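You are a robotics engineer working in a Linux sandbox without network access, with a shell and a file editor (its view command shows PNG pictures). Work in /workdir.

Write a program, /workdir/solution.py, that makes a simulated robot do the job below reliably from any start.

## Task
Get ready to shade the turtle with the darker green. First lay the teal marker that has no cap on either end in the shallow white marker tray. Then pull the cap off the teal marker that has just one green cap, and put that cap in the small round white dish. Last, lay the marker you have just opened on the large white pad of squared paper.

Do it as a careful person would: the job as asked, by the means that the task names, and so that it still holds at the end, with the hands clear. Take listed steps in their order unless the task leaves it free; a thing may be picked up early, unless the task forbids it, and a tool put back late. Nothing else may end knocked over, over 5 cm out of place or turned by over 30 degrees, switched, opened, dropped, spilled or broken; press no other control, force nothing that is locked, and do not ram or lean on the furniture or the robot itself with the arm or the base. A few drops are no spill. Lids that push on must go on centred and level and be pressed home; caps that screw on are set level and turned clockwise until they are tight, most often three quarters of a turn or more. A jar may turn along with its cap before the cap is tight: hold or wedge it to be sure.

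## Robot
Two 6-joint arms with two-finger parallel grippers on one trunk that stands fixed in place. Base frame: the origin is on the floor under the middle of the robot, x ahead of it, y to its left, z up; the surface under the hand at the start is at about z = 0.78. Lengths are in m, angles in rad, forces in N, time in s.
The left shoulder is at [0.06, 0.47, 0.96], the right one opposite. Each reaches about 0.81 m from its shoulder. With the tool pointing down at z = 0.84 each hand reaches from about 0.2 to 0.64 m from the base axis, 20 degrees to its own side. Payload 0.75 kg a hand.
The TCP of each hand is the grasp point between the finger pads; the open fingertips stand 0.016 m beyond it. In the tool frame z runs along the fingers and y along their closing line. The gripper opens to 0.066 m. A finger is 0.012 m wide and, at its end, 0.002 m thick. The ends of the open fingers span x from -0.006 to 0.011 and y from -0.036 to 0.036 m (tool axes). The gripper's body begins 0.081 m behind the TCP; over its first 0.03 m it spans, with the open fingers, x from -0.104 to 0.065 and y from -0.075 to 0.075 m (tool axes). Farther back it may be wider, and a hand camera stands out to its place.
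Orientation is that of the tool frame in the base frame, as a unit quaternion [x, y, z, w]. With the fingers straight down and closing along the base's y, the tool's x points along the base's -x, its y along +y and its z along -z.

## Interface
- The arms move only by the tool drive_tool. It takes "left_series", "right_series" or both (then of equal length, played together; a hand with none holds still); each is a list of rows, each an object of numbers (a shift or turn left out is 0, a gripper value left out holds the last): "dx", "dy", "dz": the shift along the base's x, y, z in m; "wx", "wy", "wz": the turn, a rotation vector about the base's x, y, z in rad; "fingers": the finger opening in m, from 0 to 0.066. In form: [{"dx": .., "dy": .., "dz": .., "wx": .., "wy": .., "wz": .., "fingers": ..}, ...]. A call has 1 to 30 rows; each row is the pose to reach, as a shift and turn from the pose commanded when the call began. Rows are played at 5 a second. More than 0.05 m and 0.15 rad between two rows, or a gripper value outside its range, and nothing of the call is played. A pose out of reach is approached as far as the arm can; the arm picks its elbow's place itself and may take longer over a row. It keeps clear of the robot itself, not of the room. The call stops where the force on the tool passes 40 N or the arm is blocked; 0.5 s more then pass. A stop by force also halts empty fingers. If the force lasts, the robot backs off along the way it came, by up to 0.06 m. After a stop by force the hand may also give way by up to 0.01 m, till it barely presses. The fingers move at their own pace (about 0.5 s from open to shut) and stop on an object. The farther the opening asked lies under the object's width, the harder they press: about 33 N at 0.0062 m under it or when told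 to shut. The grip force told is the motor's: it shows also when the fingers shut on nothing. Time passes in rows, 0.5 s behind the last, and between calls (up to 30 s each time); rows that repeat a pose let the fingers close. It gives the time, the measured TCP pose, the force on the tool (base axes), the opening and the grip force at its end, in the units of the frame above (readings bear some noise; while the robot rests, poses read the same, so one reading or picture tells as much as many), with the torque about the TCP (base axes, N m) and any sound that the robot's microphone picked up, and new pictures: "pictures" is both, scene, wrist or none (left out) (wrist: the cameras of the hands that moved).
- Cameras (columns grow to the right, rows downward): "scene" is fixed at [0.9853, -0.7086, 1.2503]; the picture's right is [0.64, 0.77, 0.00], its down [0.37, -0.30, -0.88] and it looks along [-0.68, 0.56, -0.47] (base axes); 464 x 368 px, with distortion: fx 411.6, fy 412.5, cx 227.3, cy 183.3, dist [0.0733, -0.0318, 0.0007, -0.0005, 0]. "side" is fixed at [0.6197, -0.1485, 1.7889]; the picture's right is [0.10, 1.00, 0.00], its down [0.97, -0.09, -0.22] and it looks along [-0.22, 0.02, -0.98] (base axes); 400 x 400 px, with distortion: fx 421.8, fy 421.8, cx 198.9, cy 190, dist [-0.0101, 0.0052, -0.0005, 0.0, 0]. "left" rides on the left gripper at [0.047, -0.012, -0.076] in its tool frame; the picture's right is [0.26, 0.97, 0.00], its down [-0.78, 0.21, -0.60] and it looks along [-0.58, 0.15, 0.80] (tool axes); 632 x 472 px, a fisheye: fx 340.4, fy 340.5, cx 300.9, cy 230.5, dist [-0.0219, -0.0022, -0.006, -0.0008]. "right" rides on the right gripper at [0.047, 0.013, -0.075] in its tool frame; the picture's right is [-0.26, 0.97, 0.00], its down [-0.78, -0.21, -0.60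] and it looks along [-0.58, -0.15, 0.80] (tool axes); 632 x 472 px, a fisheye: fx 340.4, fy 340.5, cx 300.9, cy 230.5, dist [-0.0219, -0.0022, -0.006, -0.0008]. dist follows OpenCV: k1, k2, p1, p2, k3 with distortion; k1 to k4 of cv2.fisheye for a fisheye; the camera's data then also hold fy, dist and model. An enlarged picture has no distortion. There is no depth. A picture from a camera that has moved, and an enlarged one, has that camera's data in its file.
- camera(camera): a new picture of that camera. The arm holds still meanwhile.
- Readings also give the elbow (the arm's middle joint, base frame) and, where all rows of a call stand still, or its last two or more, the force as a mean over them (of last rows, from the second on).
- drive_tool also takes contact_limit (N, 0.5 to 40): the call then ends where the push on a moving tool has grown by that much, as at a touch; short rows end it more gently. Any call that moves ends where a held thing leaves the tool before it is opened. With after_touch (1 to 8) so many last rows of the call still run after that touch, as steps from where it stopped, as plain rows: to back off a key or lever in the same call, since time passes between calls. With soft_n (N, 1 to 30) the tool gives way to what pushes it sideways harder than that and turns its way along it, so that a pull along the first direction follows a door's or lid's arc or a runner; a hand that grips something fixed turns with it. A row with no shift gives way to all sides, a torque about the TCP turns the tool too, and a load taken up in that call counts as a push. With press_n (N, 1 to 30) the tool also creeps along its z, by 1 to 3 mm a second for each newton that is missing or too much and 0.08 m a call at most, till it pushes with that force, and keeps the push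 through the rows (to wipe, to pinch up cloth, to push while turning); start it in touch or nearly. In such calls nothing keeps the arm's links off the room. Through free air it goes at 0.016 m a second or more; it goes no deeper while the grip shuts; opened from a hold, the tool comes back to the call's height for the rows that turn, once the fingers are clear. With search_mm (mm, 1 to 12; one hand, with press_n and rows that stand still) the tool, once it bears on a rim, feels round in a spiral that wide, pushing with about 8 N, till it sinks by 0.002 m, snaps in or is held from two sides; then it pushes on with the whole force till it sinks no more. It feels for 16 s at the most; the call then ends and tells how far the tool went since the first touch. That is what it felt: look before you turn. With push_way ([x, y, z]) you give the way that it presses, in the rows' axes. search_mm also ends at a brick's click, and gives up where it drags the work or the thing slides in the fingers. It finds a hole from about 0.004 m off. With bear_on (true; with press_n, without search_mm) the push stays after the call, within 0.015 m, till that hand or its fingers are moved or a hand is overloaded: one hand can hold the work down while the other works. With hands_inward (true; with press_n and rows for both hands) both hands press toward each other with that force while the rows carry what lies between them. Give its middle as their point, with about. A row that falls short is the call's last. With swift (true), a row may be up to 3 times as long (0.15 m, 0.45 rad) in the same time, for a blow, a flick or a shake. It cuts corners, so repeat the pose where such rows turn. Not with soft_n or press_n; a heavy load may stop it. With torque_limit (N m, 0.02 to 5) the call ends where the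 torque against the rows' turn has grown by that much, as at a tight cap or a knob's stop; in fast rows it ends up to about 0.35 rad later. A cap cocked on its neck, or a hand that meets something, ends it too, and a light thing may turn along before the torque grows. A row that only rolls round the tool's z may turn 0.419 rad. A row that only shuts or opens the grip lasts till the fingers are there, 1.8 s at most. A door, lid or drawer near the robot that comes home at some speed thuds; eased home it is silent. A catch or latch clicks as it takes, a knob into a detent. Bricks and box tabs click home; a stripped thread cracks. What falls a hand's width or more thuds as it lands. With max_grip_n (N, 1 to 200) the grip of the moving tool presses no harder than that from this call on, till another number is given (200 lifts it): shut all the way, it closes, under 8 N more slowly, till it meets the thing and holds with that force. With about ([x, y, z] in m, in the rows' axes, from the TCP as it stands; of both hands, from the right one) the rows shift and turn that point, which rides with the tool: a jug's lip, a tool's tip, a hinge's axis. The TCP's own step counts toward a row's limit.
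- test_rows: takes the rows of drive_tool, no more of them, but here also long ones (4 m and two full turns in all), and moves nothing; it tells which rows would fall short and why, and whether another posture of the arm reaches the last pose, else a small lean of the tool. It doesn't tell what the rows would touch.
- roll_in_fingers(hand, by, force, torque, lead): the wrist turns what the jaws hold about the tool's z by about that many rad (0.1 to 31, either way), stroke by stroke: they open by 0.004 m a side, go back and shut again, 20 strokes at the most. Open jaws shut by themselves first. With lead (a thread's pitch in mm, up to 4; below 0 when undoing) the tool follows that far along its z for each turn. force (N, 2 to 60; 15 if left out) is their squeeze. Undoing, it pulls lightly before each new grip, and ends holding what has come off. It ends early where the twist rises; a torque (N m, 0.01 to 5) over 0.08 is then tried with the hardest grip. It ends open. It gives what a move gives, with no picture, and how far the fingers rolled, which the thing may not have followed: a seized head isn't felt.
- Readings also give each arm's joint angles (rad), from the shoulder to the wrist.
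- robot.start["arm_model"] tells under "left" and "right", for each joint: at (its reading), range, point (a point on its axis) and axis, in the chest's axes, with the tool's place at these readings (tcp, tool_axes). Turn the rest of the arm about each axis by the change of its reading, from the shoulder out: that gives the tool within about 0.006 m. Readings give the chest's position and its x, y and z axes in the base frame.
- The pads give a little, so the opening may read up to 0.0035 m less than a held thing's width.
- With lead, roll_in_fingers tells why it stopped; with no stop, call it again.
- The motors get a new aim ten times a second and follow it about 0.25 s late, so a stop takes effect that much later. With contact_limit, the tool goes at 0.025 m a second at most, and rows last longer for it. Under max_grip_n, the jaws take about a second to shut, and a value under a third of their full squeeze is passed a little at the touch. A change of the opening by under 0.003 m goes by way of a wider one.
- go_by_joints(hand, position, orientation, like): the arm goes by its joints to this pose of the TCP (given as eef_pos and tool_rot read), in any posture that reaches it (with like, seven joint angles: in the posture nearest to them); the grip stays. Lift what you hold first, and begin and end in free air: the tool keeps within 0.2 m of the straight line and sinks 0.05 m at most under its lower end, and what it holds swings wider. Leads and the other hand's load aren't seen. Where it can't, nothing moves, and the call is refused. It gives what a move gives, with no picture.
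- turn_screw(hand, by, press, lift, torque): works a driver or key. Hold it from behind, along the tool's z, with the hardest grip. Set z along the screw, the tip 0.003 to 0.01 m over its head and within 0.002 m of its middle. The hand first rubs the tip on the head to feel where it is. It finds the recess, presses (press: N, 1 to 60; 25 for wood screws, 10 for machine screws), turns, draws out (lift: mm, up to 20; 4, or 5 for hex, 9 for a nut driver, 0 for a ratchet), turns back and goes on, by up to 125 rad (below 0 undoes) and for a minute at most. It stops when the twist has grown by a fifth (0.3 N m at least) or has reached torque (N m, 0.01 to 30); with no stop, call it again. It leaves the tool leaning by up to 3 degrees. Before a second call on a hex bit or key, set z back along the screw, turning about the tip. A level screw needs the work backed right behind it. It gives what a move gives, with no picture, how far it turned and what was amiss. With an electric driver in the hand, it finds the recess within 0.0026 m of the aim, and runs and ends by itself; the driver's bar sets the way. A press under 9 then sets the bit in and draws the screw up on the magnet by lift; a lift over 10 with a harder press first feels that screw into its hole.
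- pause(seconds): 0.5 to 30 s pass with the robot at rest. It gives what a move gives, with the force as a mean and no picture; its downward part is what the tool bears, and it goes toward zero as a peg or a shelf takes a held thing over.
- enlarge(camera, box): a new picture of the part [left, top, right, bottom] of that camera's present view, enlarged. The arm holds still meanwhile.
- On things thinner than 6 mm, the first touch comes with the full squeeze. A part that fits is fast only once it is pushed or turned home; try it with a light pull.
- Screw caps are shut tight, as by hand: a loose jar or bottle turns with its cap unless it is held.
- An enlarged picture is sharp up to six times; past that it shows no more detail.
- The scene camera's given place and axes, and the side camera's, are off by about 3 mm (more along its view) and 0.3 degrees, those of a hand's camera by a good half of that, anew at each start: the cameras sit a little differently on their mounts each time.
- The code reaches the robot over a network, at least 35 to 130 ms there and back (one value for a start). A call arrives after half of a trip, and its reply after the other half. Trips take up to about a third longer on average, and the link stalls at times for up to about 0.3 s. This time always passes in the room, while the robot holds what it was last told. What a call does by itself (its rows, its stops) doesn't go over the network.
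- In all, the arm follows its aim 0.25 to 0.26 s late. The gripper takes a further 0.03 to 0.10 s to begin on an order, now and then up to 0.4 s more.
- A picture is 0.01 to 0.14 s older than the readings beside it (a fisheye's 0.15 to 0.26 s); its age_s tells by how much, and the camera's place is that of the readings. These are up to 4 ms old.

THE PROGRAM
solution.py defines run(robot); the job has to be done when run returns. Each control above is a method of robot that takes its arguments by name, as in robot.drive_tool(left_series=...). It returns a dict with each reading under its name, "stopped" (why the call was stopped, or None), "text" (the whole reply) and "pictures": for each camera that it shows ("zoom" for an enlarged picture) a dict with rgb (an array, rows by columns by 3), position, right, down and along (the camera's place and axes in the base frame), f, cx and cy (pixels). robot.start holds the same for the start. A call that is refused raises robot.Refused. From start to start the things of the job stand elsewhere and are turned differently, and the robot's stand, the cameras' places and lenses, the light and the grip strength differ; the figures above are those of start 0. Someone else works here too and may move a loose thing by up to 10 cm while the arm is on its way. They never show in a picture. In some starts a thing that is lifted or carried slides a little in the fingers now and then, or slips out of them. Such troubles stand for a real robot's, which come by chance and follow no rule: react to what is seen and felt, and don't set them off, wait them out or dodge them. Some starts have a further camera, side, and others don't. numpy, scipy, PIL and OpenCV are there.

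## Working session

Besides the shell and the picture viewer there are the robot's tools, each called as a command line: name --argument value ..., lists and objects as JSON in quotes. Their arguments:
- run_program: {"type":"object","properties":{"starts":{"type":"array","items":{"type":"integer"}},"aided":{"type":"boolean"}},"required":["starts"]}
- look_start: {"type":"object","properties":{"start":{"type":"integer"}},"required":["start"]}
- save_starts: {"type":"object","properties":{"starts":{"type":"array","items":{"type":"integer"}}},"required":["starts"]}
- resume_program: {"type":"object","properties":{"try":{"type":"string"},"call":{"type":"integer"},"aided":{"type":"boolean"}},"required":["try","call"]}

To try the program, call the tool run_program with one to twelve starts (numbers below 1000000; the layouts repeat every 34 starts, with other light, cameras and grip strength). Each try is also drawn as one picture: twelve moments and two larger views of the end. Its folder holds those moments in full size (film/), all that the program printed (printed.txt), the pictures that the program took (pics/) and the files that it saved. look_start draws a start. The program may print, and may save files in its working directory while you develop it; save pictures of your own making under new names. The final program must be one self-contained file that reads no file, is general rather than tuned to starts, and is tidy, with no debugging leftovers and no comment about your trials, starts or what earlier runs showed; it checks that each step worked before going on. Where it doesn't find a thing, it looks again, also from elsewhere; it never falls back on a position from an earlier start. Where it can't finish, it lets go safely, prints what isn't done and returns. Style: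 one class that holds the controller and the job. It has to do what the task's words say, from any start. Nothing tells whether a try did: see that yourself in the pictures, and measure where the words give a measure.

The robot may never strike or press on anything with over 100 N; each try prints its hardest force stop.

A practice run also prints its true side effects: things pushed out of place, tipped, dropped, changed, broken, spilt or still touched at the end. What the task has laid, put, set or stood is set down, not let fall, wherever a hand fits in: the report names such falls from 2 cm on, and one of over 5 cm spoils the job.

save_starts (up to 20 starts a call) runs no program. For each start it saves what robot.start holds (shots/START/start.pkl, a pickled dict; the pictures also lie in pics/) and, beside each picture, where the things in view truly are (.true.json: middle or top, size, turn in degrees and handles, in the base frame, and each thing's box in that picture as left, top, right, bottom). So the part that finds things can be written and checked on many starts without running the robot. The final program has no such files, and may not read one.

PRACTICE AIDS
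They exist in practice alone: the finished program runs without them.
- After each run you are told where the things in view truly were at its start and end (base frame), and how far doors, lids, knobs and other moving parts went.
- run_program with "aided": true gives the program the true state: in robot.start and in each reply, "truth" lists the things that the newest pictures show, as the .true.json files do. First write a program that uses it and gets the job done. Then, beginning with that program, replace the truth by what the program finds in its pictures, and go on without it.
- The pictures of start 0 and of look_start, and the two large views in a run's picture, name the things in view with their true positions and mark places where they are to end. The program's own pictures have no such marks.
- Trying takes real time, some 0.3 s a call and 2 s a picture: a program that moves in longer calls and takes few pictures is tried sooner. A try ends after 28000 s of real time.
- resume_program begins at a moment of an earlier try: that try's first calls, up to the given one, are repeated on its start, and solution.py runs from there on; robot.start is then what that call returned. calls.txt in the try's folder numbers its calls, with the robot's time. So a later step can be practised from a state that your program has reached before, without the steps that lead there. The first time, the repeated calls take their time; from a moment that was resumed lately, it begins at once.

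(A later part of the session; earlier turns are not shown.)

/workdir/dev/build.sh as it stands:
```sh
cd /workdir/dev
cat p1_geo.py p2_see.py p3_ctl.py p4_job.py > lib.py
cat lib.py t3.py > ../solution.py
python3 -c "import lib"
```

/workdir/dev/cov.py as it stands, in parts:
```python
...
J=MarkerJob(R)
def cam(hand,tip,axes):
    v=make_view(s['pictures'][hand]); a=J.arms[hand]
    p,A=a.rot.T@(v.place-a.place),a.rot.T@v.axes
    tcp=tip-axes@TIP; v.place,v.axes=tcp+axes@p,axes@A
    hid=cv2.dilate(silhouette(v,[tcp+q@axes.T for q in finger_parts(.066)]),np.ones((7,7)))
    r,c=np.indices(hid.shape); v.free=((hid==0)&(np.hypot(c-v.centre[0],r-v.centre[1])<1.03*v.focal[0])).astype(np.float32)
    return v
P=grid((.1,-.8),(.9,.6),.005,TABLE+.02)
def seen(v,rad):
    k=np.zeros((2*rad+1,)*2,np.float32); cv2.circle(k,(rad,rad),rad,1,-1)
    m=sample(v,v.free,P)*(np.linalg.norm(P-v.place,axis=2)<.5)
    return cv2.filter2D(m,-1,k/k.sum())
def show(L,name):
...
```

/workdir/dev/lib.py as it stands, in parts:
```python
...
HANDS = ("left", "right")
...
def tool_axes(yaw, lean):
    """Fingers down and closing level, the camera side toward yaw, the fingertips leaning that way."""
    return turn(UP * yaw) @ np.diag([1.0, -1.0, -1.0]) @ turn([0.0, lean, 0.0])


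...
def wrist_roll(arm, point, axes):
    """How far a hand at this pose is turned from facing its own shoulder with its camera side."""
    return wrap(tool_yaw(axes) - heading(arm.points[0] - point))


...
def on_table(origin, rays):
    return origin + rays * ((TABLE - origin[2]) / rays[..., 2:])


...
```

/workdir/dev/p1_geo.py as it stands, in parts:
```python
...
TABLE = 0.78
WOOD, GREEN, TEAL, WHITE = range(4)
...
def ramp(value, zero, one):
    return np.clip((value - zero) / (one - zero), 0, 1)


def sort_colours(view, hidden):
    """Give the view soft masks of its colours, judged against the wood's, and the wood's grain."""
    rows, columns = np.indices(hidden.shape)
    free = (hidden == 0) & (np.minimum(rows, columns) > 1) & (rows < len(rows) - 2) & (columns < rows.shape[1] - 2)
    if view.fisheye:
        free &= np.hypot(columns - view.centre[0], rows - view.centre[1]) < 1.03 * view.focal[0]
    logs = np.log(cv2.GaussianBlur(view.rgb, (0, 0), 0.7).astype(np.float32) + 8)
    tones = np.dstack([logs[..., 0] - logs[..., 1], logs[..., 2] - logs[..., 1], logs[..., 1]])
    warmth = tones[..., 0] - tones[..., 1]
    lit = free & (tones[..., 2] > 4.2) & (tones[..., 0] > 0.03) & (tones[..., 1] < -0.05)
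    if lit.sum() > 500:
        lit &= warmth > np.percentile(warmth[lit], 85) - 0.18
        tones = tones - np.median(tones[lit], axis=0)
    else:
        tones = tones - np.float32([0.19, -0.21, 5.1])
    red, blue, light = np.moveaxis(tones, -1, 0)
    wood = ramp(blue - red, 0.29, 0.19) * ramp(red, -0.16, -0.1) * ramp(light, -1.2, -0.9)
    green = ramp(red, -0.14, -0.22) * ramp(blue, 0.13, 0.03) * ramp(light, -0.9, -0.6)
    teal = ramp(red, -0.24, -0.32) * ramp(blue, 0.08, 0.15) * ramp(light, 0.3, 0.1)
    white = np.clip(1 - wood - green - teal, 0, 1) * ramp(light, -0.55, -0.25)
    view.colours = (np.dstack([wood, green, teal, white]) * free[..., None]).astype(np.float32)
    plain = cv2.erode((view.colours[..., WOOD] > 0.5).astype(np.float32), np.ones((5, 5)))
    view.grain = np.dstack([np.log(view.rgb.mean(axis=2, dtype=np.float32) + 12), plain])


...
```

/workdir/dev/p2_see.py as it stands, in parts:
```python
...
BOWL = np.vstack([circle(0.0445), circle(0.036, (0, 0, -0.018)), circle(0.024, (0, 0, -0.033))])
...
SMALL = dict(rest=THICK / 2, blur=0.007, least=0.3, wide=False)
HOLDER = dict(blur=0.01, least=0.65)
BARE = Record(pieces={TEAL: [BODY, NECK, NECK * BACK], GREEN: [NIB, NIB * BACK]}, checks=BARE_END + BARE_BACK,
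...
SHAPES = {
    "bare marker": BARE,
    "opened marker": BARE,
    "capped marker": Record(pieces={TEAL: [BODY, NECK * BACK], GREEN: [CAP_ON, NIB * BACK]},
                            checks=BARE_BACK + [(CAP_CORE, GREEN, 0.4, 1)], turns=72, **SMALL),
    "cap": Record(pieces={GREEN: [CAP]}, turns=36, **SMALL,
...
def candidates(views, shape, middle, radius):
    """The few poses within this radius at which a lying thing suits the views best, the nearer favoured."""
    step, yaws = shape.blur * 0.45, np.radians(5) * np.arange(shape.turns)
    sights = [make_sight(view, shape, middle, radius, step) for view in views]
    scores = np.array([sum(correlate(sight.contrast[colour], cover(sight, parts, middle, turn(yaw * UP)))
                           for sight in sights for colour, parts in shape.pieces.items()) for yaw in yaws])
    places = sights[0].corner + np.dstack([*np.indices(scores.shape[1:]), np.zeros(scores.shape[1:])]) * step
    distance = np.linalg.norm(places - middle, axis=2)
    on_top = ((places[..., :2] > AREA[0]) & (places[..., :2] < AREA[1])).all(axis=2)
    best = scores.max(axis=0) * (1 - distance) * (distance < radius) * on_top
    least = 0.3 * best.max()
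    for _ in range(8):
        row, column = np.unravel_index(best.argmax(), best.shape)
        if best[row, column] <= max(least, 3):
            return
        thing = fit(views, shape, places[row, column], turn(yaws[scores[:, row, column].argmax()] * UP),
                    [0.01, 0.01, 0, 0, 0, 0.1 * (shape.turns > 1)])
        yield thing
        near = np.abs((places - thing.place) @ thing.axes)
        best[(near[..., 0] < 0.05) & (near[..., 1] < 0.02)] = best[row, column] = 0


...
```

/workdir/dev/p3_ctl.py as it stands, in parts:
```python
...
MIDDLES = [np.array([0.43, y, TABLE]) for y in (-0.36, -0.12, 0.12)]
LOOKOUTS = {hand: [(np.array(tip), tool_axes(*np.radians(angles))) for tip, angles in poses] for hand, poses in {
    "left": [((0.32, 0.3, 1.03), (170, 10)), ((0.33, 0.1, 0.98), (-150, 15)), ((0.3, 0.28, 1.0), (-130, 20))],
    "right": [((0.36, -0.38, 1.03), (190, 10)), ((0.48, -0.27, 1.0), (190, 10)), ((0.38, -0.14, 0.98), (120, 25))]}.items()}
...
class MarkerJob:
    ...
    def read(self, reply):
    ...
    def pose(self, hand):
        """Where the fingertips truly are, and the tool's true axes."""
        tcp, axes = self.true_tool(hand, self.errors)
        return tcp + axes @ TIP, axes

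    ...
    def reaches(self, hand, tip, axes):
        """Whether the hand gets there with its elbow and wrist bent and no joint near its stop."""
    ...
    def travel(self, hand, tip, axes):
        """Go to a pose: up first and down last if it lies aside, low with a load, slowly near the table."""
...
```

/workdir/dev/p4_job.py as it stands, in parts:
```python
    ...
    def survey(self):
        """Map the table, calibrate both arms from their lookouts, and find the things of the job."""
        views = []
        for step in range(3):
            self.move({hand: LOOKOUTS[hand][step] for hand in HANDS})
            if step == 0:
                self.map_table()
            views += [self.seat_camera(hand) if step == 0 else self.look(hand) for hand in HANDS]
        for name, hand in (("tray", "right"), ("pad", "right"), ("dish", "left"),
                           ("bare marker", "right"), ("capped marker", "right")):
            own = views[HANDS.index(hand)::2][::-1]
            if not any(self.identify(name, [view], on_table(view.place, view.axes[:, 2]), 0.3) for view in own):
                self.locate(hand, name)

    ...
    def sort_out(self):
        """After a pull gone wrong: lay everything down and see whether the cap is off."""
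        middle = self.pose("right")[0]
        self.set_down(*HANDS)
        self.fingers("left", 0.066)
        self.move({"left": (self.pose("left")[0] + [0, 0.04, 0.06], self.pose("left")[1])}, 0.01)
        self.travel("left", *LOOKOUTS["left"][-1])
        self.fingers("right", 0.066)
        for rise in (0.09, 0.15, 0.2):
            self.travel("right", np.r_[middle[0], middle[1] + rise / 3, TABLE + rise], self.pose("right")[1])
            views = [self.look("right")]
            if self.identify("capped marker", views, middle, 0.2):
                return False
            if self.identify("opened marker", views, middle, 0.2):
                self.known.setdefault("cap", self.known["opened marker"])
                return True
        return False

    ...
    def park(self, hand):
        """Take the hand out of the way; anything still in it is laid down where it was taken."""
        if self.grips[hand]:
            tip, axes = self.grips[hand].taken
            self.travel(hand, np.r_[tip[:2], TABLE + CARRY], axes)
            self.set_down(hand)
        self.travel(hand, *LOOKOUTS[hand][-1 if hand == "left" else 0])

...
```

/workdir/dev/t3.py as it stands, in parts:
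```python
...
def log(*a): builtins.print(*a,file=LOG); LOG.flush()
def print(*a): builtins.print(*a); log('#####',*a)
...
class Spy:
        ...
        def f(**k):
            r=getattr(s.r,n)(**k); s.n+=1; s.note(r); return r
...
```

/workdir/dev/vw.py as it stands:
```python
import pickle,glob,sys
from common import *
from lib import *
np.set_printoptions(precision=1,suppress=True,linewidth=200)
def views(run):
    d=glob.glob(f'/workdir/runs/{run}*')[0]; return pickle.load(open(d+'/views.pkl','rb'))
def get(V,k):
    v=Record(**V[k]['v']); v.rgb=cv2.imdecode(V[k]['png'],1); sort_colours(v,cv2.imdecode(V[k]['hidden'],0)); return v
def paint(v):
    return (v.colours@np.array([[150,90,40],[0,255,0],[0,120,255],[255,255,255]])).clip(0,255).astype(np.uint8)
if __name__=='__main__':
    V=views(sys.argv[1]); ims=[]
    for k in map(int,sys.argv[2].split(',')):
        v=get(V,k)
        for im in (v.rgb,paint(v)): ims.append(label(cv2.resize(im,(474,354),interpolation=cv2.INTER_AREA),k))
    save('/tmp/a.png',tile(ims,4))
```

View /tmp/a.png

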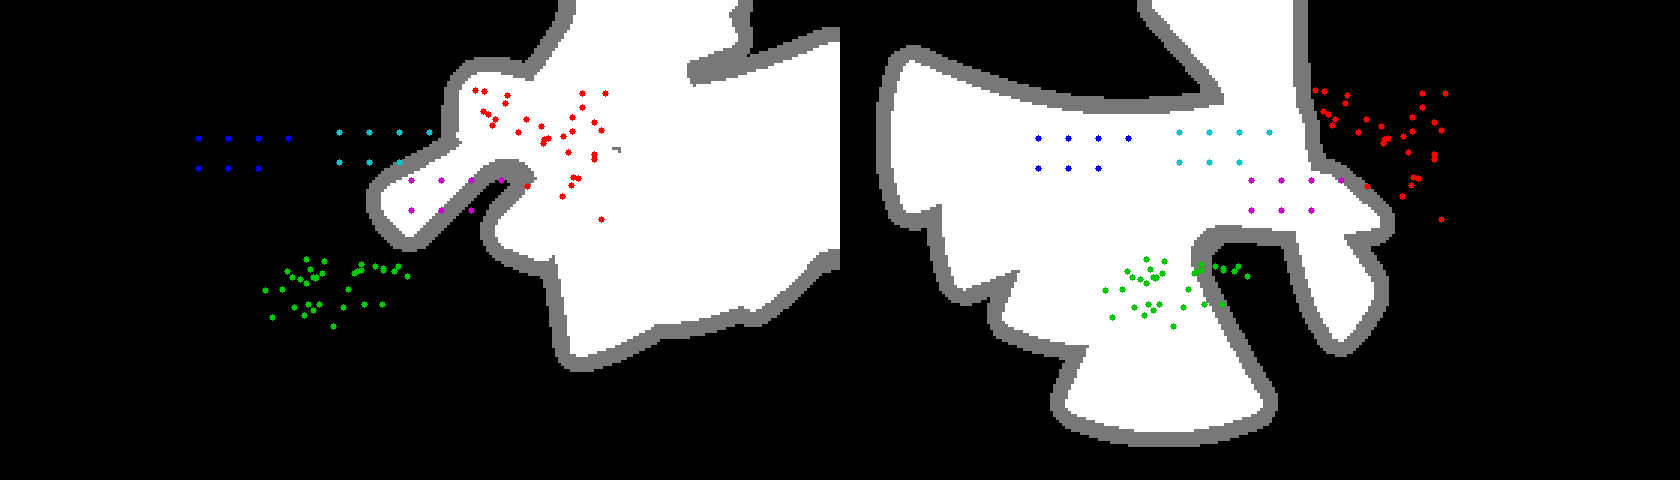

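```bash
cd /workdir/dev && cat > cov2.py <<'EOF'
from cov import *
Z={'left':((.21,.52),(-.1,.3)),'right':((.25,.70),(-.58,.08))}
best={}
for hand in HANDS:
    zone=(P[...,0]>Z[hand][0][0])&(P[...,0]<Z[hand][0][1])&(P[...,1]>Z[hand][1][0])&(P[...,1]<Z[hand][1][1])
    C=[]
    sg=1 if hand=='left' else -1
    for x in (.28,.34,.4,.46,.52):
      for y in ((.06,.12,.18,.24,.3) if sg>0 else (-.1,-.18,-.26,-.34,-.42)):
        for z in (1.0,1.04):
          for yaw in range(90,271,20):
            for lean in (10,20,30):
                l=(np.array([x,y,z]),tool_axes(*np.radians([yaw,lean])))
                if abs(wrist_roll(J.arms[hand],*l))<1.3 and J.reaches(hand,*l):
                    v=cam(hand,*l); near=np.linalg.norm(P-on_table(v.place,v.axes[:,2]),axis=2)<.33
                    C.append(((x,y,z,yaw,lean),(np.clip((seen(v,13)-.5)/.4,0,1)*near)[zone].astype(np.float32)))
    M=np.array([c[1] for c in C]); print(hand,len(C))
    for n in (3,4):
      top=None
      for seed in range(12):
        sel=list(np.random.RandomState(seed).choice(len(C),n))
        for it in range(4*n):
            o=np.sort(M[[k for j,k in enumerate(sel) if j!=it%n]],axis=0)
            val=np.maximum(o[-1],M).mean(1)+.3*np.maximum(np.minimum(o[-1],M),o[-2]).mean(1)
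            sel[it%n]=int(val.argmax())
        if top is None or val.max()>top[0]: top=(val.max(),sel)
      print(n,top[0],M[top[1]].max(0).mean(),[C[k][0] for k in top[1]])
EOF
time python3 cov2.py
```

```text
left 462
3 1.2907168 0.99849904 [(0.28, 0.06, 1.04, 170, 10), (0.28, 0.12, 1.04, 90, 20), (0.4, 0.18, 1.0, 90, 30)]
4 1.2990515 1.0 [(0.34, 0.18, 1.0, 90, 30), (0.28, 0.12, 1.0, 90, 30), (0.28, 0.06, 1.04, 190, 20), (0.28, 0.12, 1.04, 150, 20)]
right 645
3 1.1026262 0.95071006 [(0.4, -0.26, 1.04, 270, 30), (0.4, -0.42, 1.04, 190, 30), (0.34, -0.1, 1.0, 190, 20)]
4 1.2099262 0.98065585 [(0.4, -0.26, 1.04, 270, 30), (0.4, -0.42, 1.04, 190, 30), (0.34, -0.1, 1.0, 190, 20), (0.4, -0.26, 1.0, 210, 20)]
real	1m44.242s
user	1m29.923s
sys	0m13.194s
```

```bash
cd /workdir/dev && cat > ed.py <<'EOF'
def sub(f,a,b):
    s=open(f).read(); assert s.count(a)==1,(f,a,s.count(a))
    open(f,'w').write(s.replace(a,b))
def between(f,a,b,new):
    s=open(f).read(); i=s.index(a); j=s.index(b,i); open(f,'w').write(s[:i]+new+s[j:])
EOF
python3 - <<'EOF'
from ed import *
sub('p1_geo.py','''* ramp(light, -0.55, -0.25)
''','''* ramp(light, -0.55, -0.25) * ramp(red + blue, 0.25, 0.17)
''')
sub('p2_see.py','''        near = np.abs((places - thing.place) @ thing.axes)
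        best[(near[..., 0] < 0.05) & (near[..., 1] < 0.02)] = best[row, column] = 0
''','''        near = np.abs((places - places[row, column]) @ thing.axes)
        best[(near[..., 0] < 0.05) & (near[..., 1] < (0.05 if shape.wide else 0.02))] = 0
''')
between('p3_ctl.py','LOOKOUTS = ','ASIDES','''LOOKOUTS = {hand: [(np.array(pose[:3]), tool_axes(*np.radians(pose[3:]))) for pose in poses] for hand, poses in {
    "left": [(0.32, 0.3, 1.03, 170, 10), (0.33, 0.12, 1.0, 210, 15),
             (0.28, 0.07, 1.04, 170, 10), (0.34, 0.22, 1.02, 110, 25)],
    "right": [(0.38, -0.41, 1.04, 190, 20), (0.48, -0.27, 1.0, 190, 10),
              (0.4, -0.26, 1.04, 255, 30), (0.34, -0.1, 1.02, 190, 20)]}.items()}
''')
sub('p4_job.py','for step in range(3):','for step in range(4):')
sub('p4_job.py','''self.travel("left", *LOOKOUTS["left"][-1])''','''self.travel("left", *LOOKOUTS["left"][0])''')
sub('p4_job.py','''LOOKOUTS[hand][-1 if hand == "left" else 0]''','''LOOKOUTS[hand][0]''')
EOF
sh build.sh; cat > s3.py <<'EOF'
from cov import *
show(LOOKOUTS,'/tmp/a.png')
print([J.reaches(h,*l) for h in HANDS for l in LOOKOUTS[h]])
sh=SHAPES['dish']
for nm,B in (('bowl',BOWL),('half',BOWL[:48]),('disk',BOWL[:24])):
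  sh.pieces={WHITE:[B]}; sh.checks=[(B,WHITE,.5,1)]
  print(nm)
  for run,ks in (('009_start2',(0,2,7,8)),('008',(37,39,41,44,36,38,40,4))):
    V=views(run)
    for k in ks:
        c=np.array(V[k]['truth']['bead dish']['centre']); m=np.r_[c[:2]+[.03,-.02],TABLE+sh.rest]
        print('  ',run,k,V[k]['hand'],' | '.join(f"{(f.place-c)[:2]*1000} m{f.match:.2f} s{f.seen:.2f} {'ok' if f.likely else 'NO'}" for f,_ in zip(candidates([get(V,k)],sh,m,.3),range(3))))
EOF
python3 s3.py
```

```text
[np.True_, np.True_, np.True_, np.True_, np.True_, np.True_, np.True_, False]
bowlTraceback (most recent call last):
  File "/workdir/dev/s3.py", line 11, in <module>
    c=np.array(V[k]['truth']['bead dish']['centre']); m=np.r_[c[:2]+[.03,-.02],TABLE+sh.rest]
               ~~~~~~~~~~~~~^^^^^^^^^^^^^
KeyError: 'bead dish'
```

View /tmp/a.png

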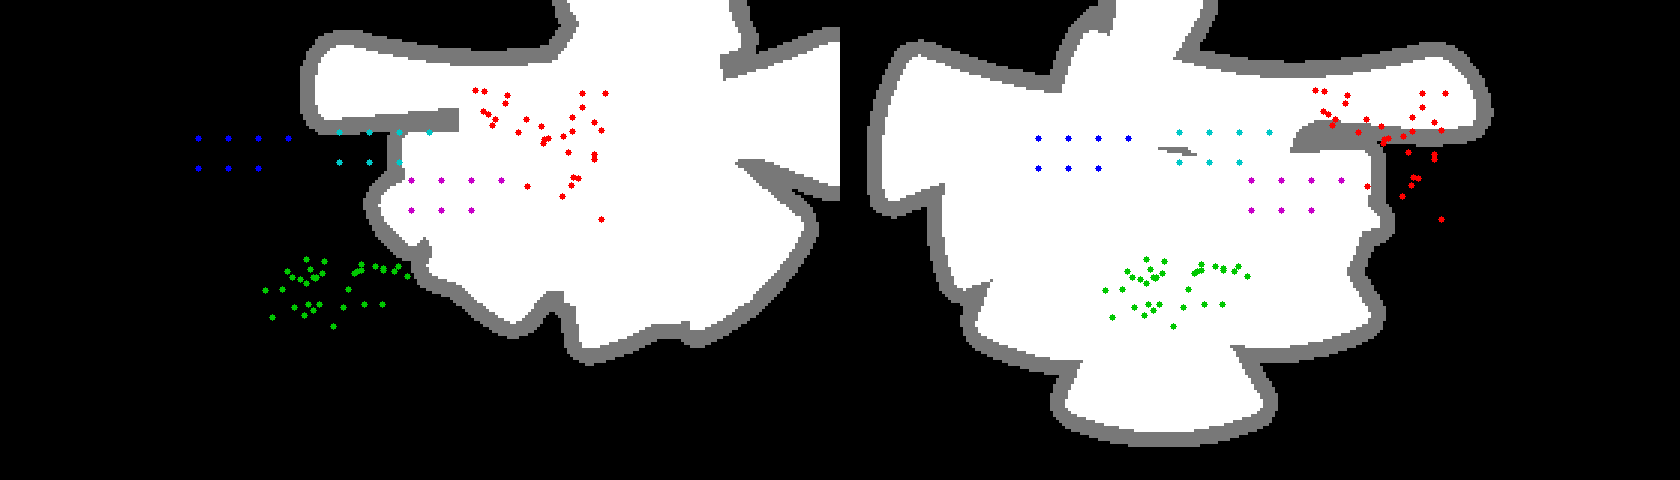

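```bash
cd /workdir/dev && python3 - <<'EOF'
from ed import *
sub('p3_ctl.py','(0.34, -0.1, 1.02, 190, 20)','(0.34, -0.13, 1.0, 190, 20)')
sub('s3.py',"c=np.array(V[k]['truth']['bead dish']['centre'])","c=np.array((V[k]['truth'].get('bead dish') or TH[2]['bead dish'])['centre'])")
EOF
sh build.sh; python3 s3.py
```

```text
[np.True_, np.True_, np.True_, np.True_, np.True_, np.True_, np.True_, np.True_]
bowlTraceback (most recent call last):
  File "/workdir/dev/s3.py", line 11, in <module>
    c=np.array((V[k]['truth'].get('bead dish') or TH[2]['bead dish'])['centre']); m=np.r_[c[:2]+[.03,-.02],TABLE+sh.rest]
                                                  ~~~~~^^^^^^^^^^^^^
KeyError: 'bead dish'
```

```bash
cd /workdir/dev && sed -i "s/(V\[k\]\['truth'\].get('bead dish') or TH\[2\]\['bead dish'\])\['centre'\]/V[k]['truth'].get('bead dish',{'centre':[.257,.011,.797]})['centre']/" s3.py && python3 s3.py
```

```text
[np.True_, np.True_, np.True_, np.True_, np.True_, np.True_, np.True_, np.True_]
bowl
   009_start2 0 left [-5.4  2.1] m0.86 s0.71 ok | [-5.2  3. ] m0.84 s0.71 ok
   009_start2 2 left [-4.1  3.1] m0.96 s0.40 ok | [ 212.6 -194.4] m0.60 s0.37 NO | [166.4 -69.5] m0.16 s0.82 NO
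   009_start2 7 scene [-6.  -0.6] m0.51 s0.43 NO | [-38.1 -52.2] m0.29 s0.30 NO | [205.6 -35.7] m0.23 s0.98 NO
   009_start2 8 scene [-6.  -2.2] m0.38 s0.66 NO | [-38.1 -52.2] m0.23 s0.41 NO | [ 265.4 -154.3] m0.38 s0.62 NO
   008 37 scene [-2.3  4. ] m0.30 s0.96 NO | [ 4.4 -1.9] m0.33 s0.97 NO | [-15.9  42.3] m0.23 s0.86 NO
   008 39 scene [-8.  10.3] m0.26 s0.99 NO | [ 4.7 -2.2] m0.31 s1.00 NO | [-16.9  43.2] m0.20 s0.94 NO
   008 41 scene [ 4.9 -4. ] m0.32 s0.85 NO | [-15.9  42.3] m0.24 s0.62 NO | [-5.5  2.6] m0.29 s0.82 NO
   008 44 scene [ 4.9 -4. ] m0.35 s0.85 NO | [-15.6  42.3] m0.24 s0.62 NO | [-5.5  2.6] m0.31 s0.82 NO
   008 36 left [ 4.6 -2.9] m0.97 s0.60 ok
   008 38 left [ 4.2 -3.1] m0.83 s0.45 ok | [ 4.4 -3.1] m0.82 s0.45 ok | [ 4.1 -2.5] m0.82 s0.46 ok
   008 40 left [ 4.9 -3.7] m0.72 s0.23 NO | [ 12.  -40.2] m0.19 s0.46 NO | [-15.8 -67.3] m0.14 s0.55 NO
   008 4 left [ 2.7 -4.6] m0.94 s0.98 ok
half
   009_start2 0 left [-5.4  2.1] m0.86 s0.71 ok | [-5.2  3. ] m0.84 s0.71 ok
   009_start2 2 left [-4.1  3.1] m0.96 s0.40 ok | [ 212.6 -195.1] m0.64 s0.37 NO | [166.4 -69.5] m0.16 s0.82 NO
   009_start2 7 scene [-26.8 -30.6] m0.58 s0.41 NO | [-4.7  0.3] m0.34 s0.54 NO | [205.6 -35.7] m0.23 s0.98 NO
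   009_start2 8 scene [-26.2 -29.3] m0.41 s0.58 NO | [-6.  -2.2] m0.33 s0.69 NO | [ 265.4 -159.3] m0.34 s0.67 NO
   008 37 scene [ 5.2 -3.7] m0.41 s0.96 NO | [-6.3 12.9] m0.25 s0.96 NO | [-66.1 -40.5] m0.27 s0.57 NO
   008 39 scene [ 5.2 -3.4] m0.38 s1.00 NO | [-5.5  9.8] m0.25 s1.00 NO | [ -18.9 -194.1] m0.31 s0.46 NO
   008 41 scene [ 4.9 -4. ] m0.36 s0.85 NO | [-8.2 23. ] m0.31 s0.72 NO | [-44.  -38.3] m0.27 s0.52 NO
   008 44 scene [ 4.9 -4. ] m0.38 s0.85 NO | [-8.2 23. ] m0.31 s0.73 NO | [-65.1 -40.2] m0.31 s0.47 NO
   008 36 left [ 4.6 -2.9] m0.97 s0.60 ok
   008 38 left [ 4.2 -3.1] m0.83 s0.45 ok | [ 4.4 -3.1] m0.82 s0.45 ok | [ 4.1 -2.5] m0.82 s0.46 ok
   008 40 left [ 4.9 -3.7] m0.72 s0.23 NO | [ 12.  -40.2] m0.19 s0.46 NO | [-15.8 -67.3] m0.14 s0.55 NO
   008 4 left [ 2.7 -4.6] m0.94 s0.98 ok
disk
   009_start2 0 left [-5.4  3.8] m0.92 s0.71 ok | [-5.2  4.1] m0.91 s0.72 ok
   009_start2 2 left [-4.1  3.1] m0.96 s0.40 ok | [ 212.6 -191. ] m0.74 s0.37 ok | [166.4 -69.5] m0.16 s0.82 NO
   009_start2 7 scene [-0.4  3.8] m0.62 s0.63 NO | [ 266.6 -146.3] m0.39 s0.99 NO | [205.6 -34.8] m0.27 s0.97 NO
   009_start2 8 scene [0.1 4.5] m0.50 s0.81 NO | [ 266.3 -146.4] m0.53 s0.75 NO | [205.6 -34.8] m0.28 s0.98 NO
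   008 37 scene [ 7.7 -5.9] m0.41 s0.96 NO | [ 34.  -28.7] m0.21 s1.00 NO | [  57.1 -207.8] m0.19 s0.90 NO
   008 39 scene [ 8.1 -6.8] m0.40 s1.00 NO | [ 34.  -27.7] m0.20 s1.00 NO | [  57.1 -209.6] m0.19 s0.88 NO
   008 41 scene [ 7.7 -5.9] m0.46 s0.82 NO | [-30.5 -62.4] m0.28 s0.68 NO | [  54.5 -207. ] m0.20 s0.88 NO
   008 44 scene [ 7.7 -5.9] m0.46 s0.82 NO | [-28.3 -63.3] m0.29 s0.71 NO | [  53.9 -205.4] m0.20 s0.87 NO
   008 36 left [ 4.6 -2.9] m0.97 s0.60 ok
   008 38 left [ 4.2 -3.1] m0.83 s0.45 ok | [ 4.4 -3.1] m0.82 s0.45 ok | [ 4.1 -2.5] m0.82 s0.46 ok
   008 40 left [ 4.9 -3.7] m0.72 s0.23 NO | [ 12.  -40.2] m0.19 s0.46 NO | [-15.8 -67.3] m0.14 s0.55 NO
   008 4 left [ 2.7 -4.6] m0.94 s0.98 ok
```

```bash
cd /workdir/dev && python3 - <<'EOF'
from ed import *
sub('p2_see.py','HOLDER = dict(blur=0.01, least=0.65)','HOLDER = dict(blur=0.01, least=0.68)')
EOF
sh build.sh; cat > rep.sh <<'EOF'
# summary of dev logs
for d in /workdir/runs/$1_*; do echo "== $(basename $d) $(tail -n1 $d/log.txt | cut -c1-60)"; grep -E "#####|TEXT|BAD" $d/log.txt | grep -v "job is done" | cut -c1-${2:-170} | head -${3:-8}; done
EOF
sh rep.sh 009
```

```text
== 009_start0 real 514.0813901424408 cpu 155.710010555
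== 009_start1 real 526.6018521785736 cpu 159.471136904
== 009_start2 real 132.0943558216095 cpu 45.032088636
##### Giving up: the dish is not to be seen.
##### Not done: lay the bare marker in the tray; pull the cap off the other marker; put the cap in the dish; lay the opened marker on the pad.
== 009_start3 real 527.1939704418182 cpu 151.590010092
```

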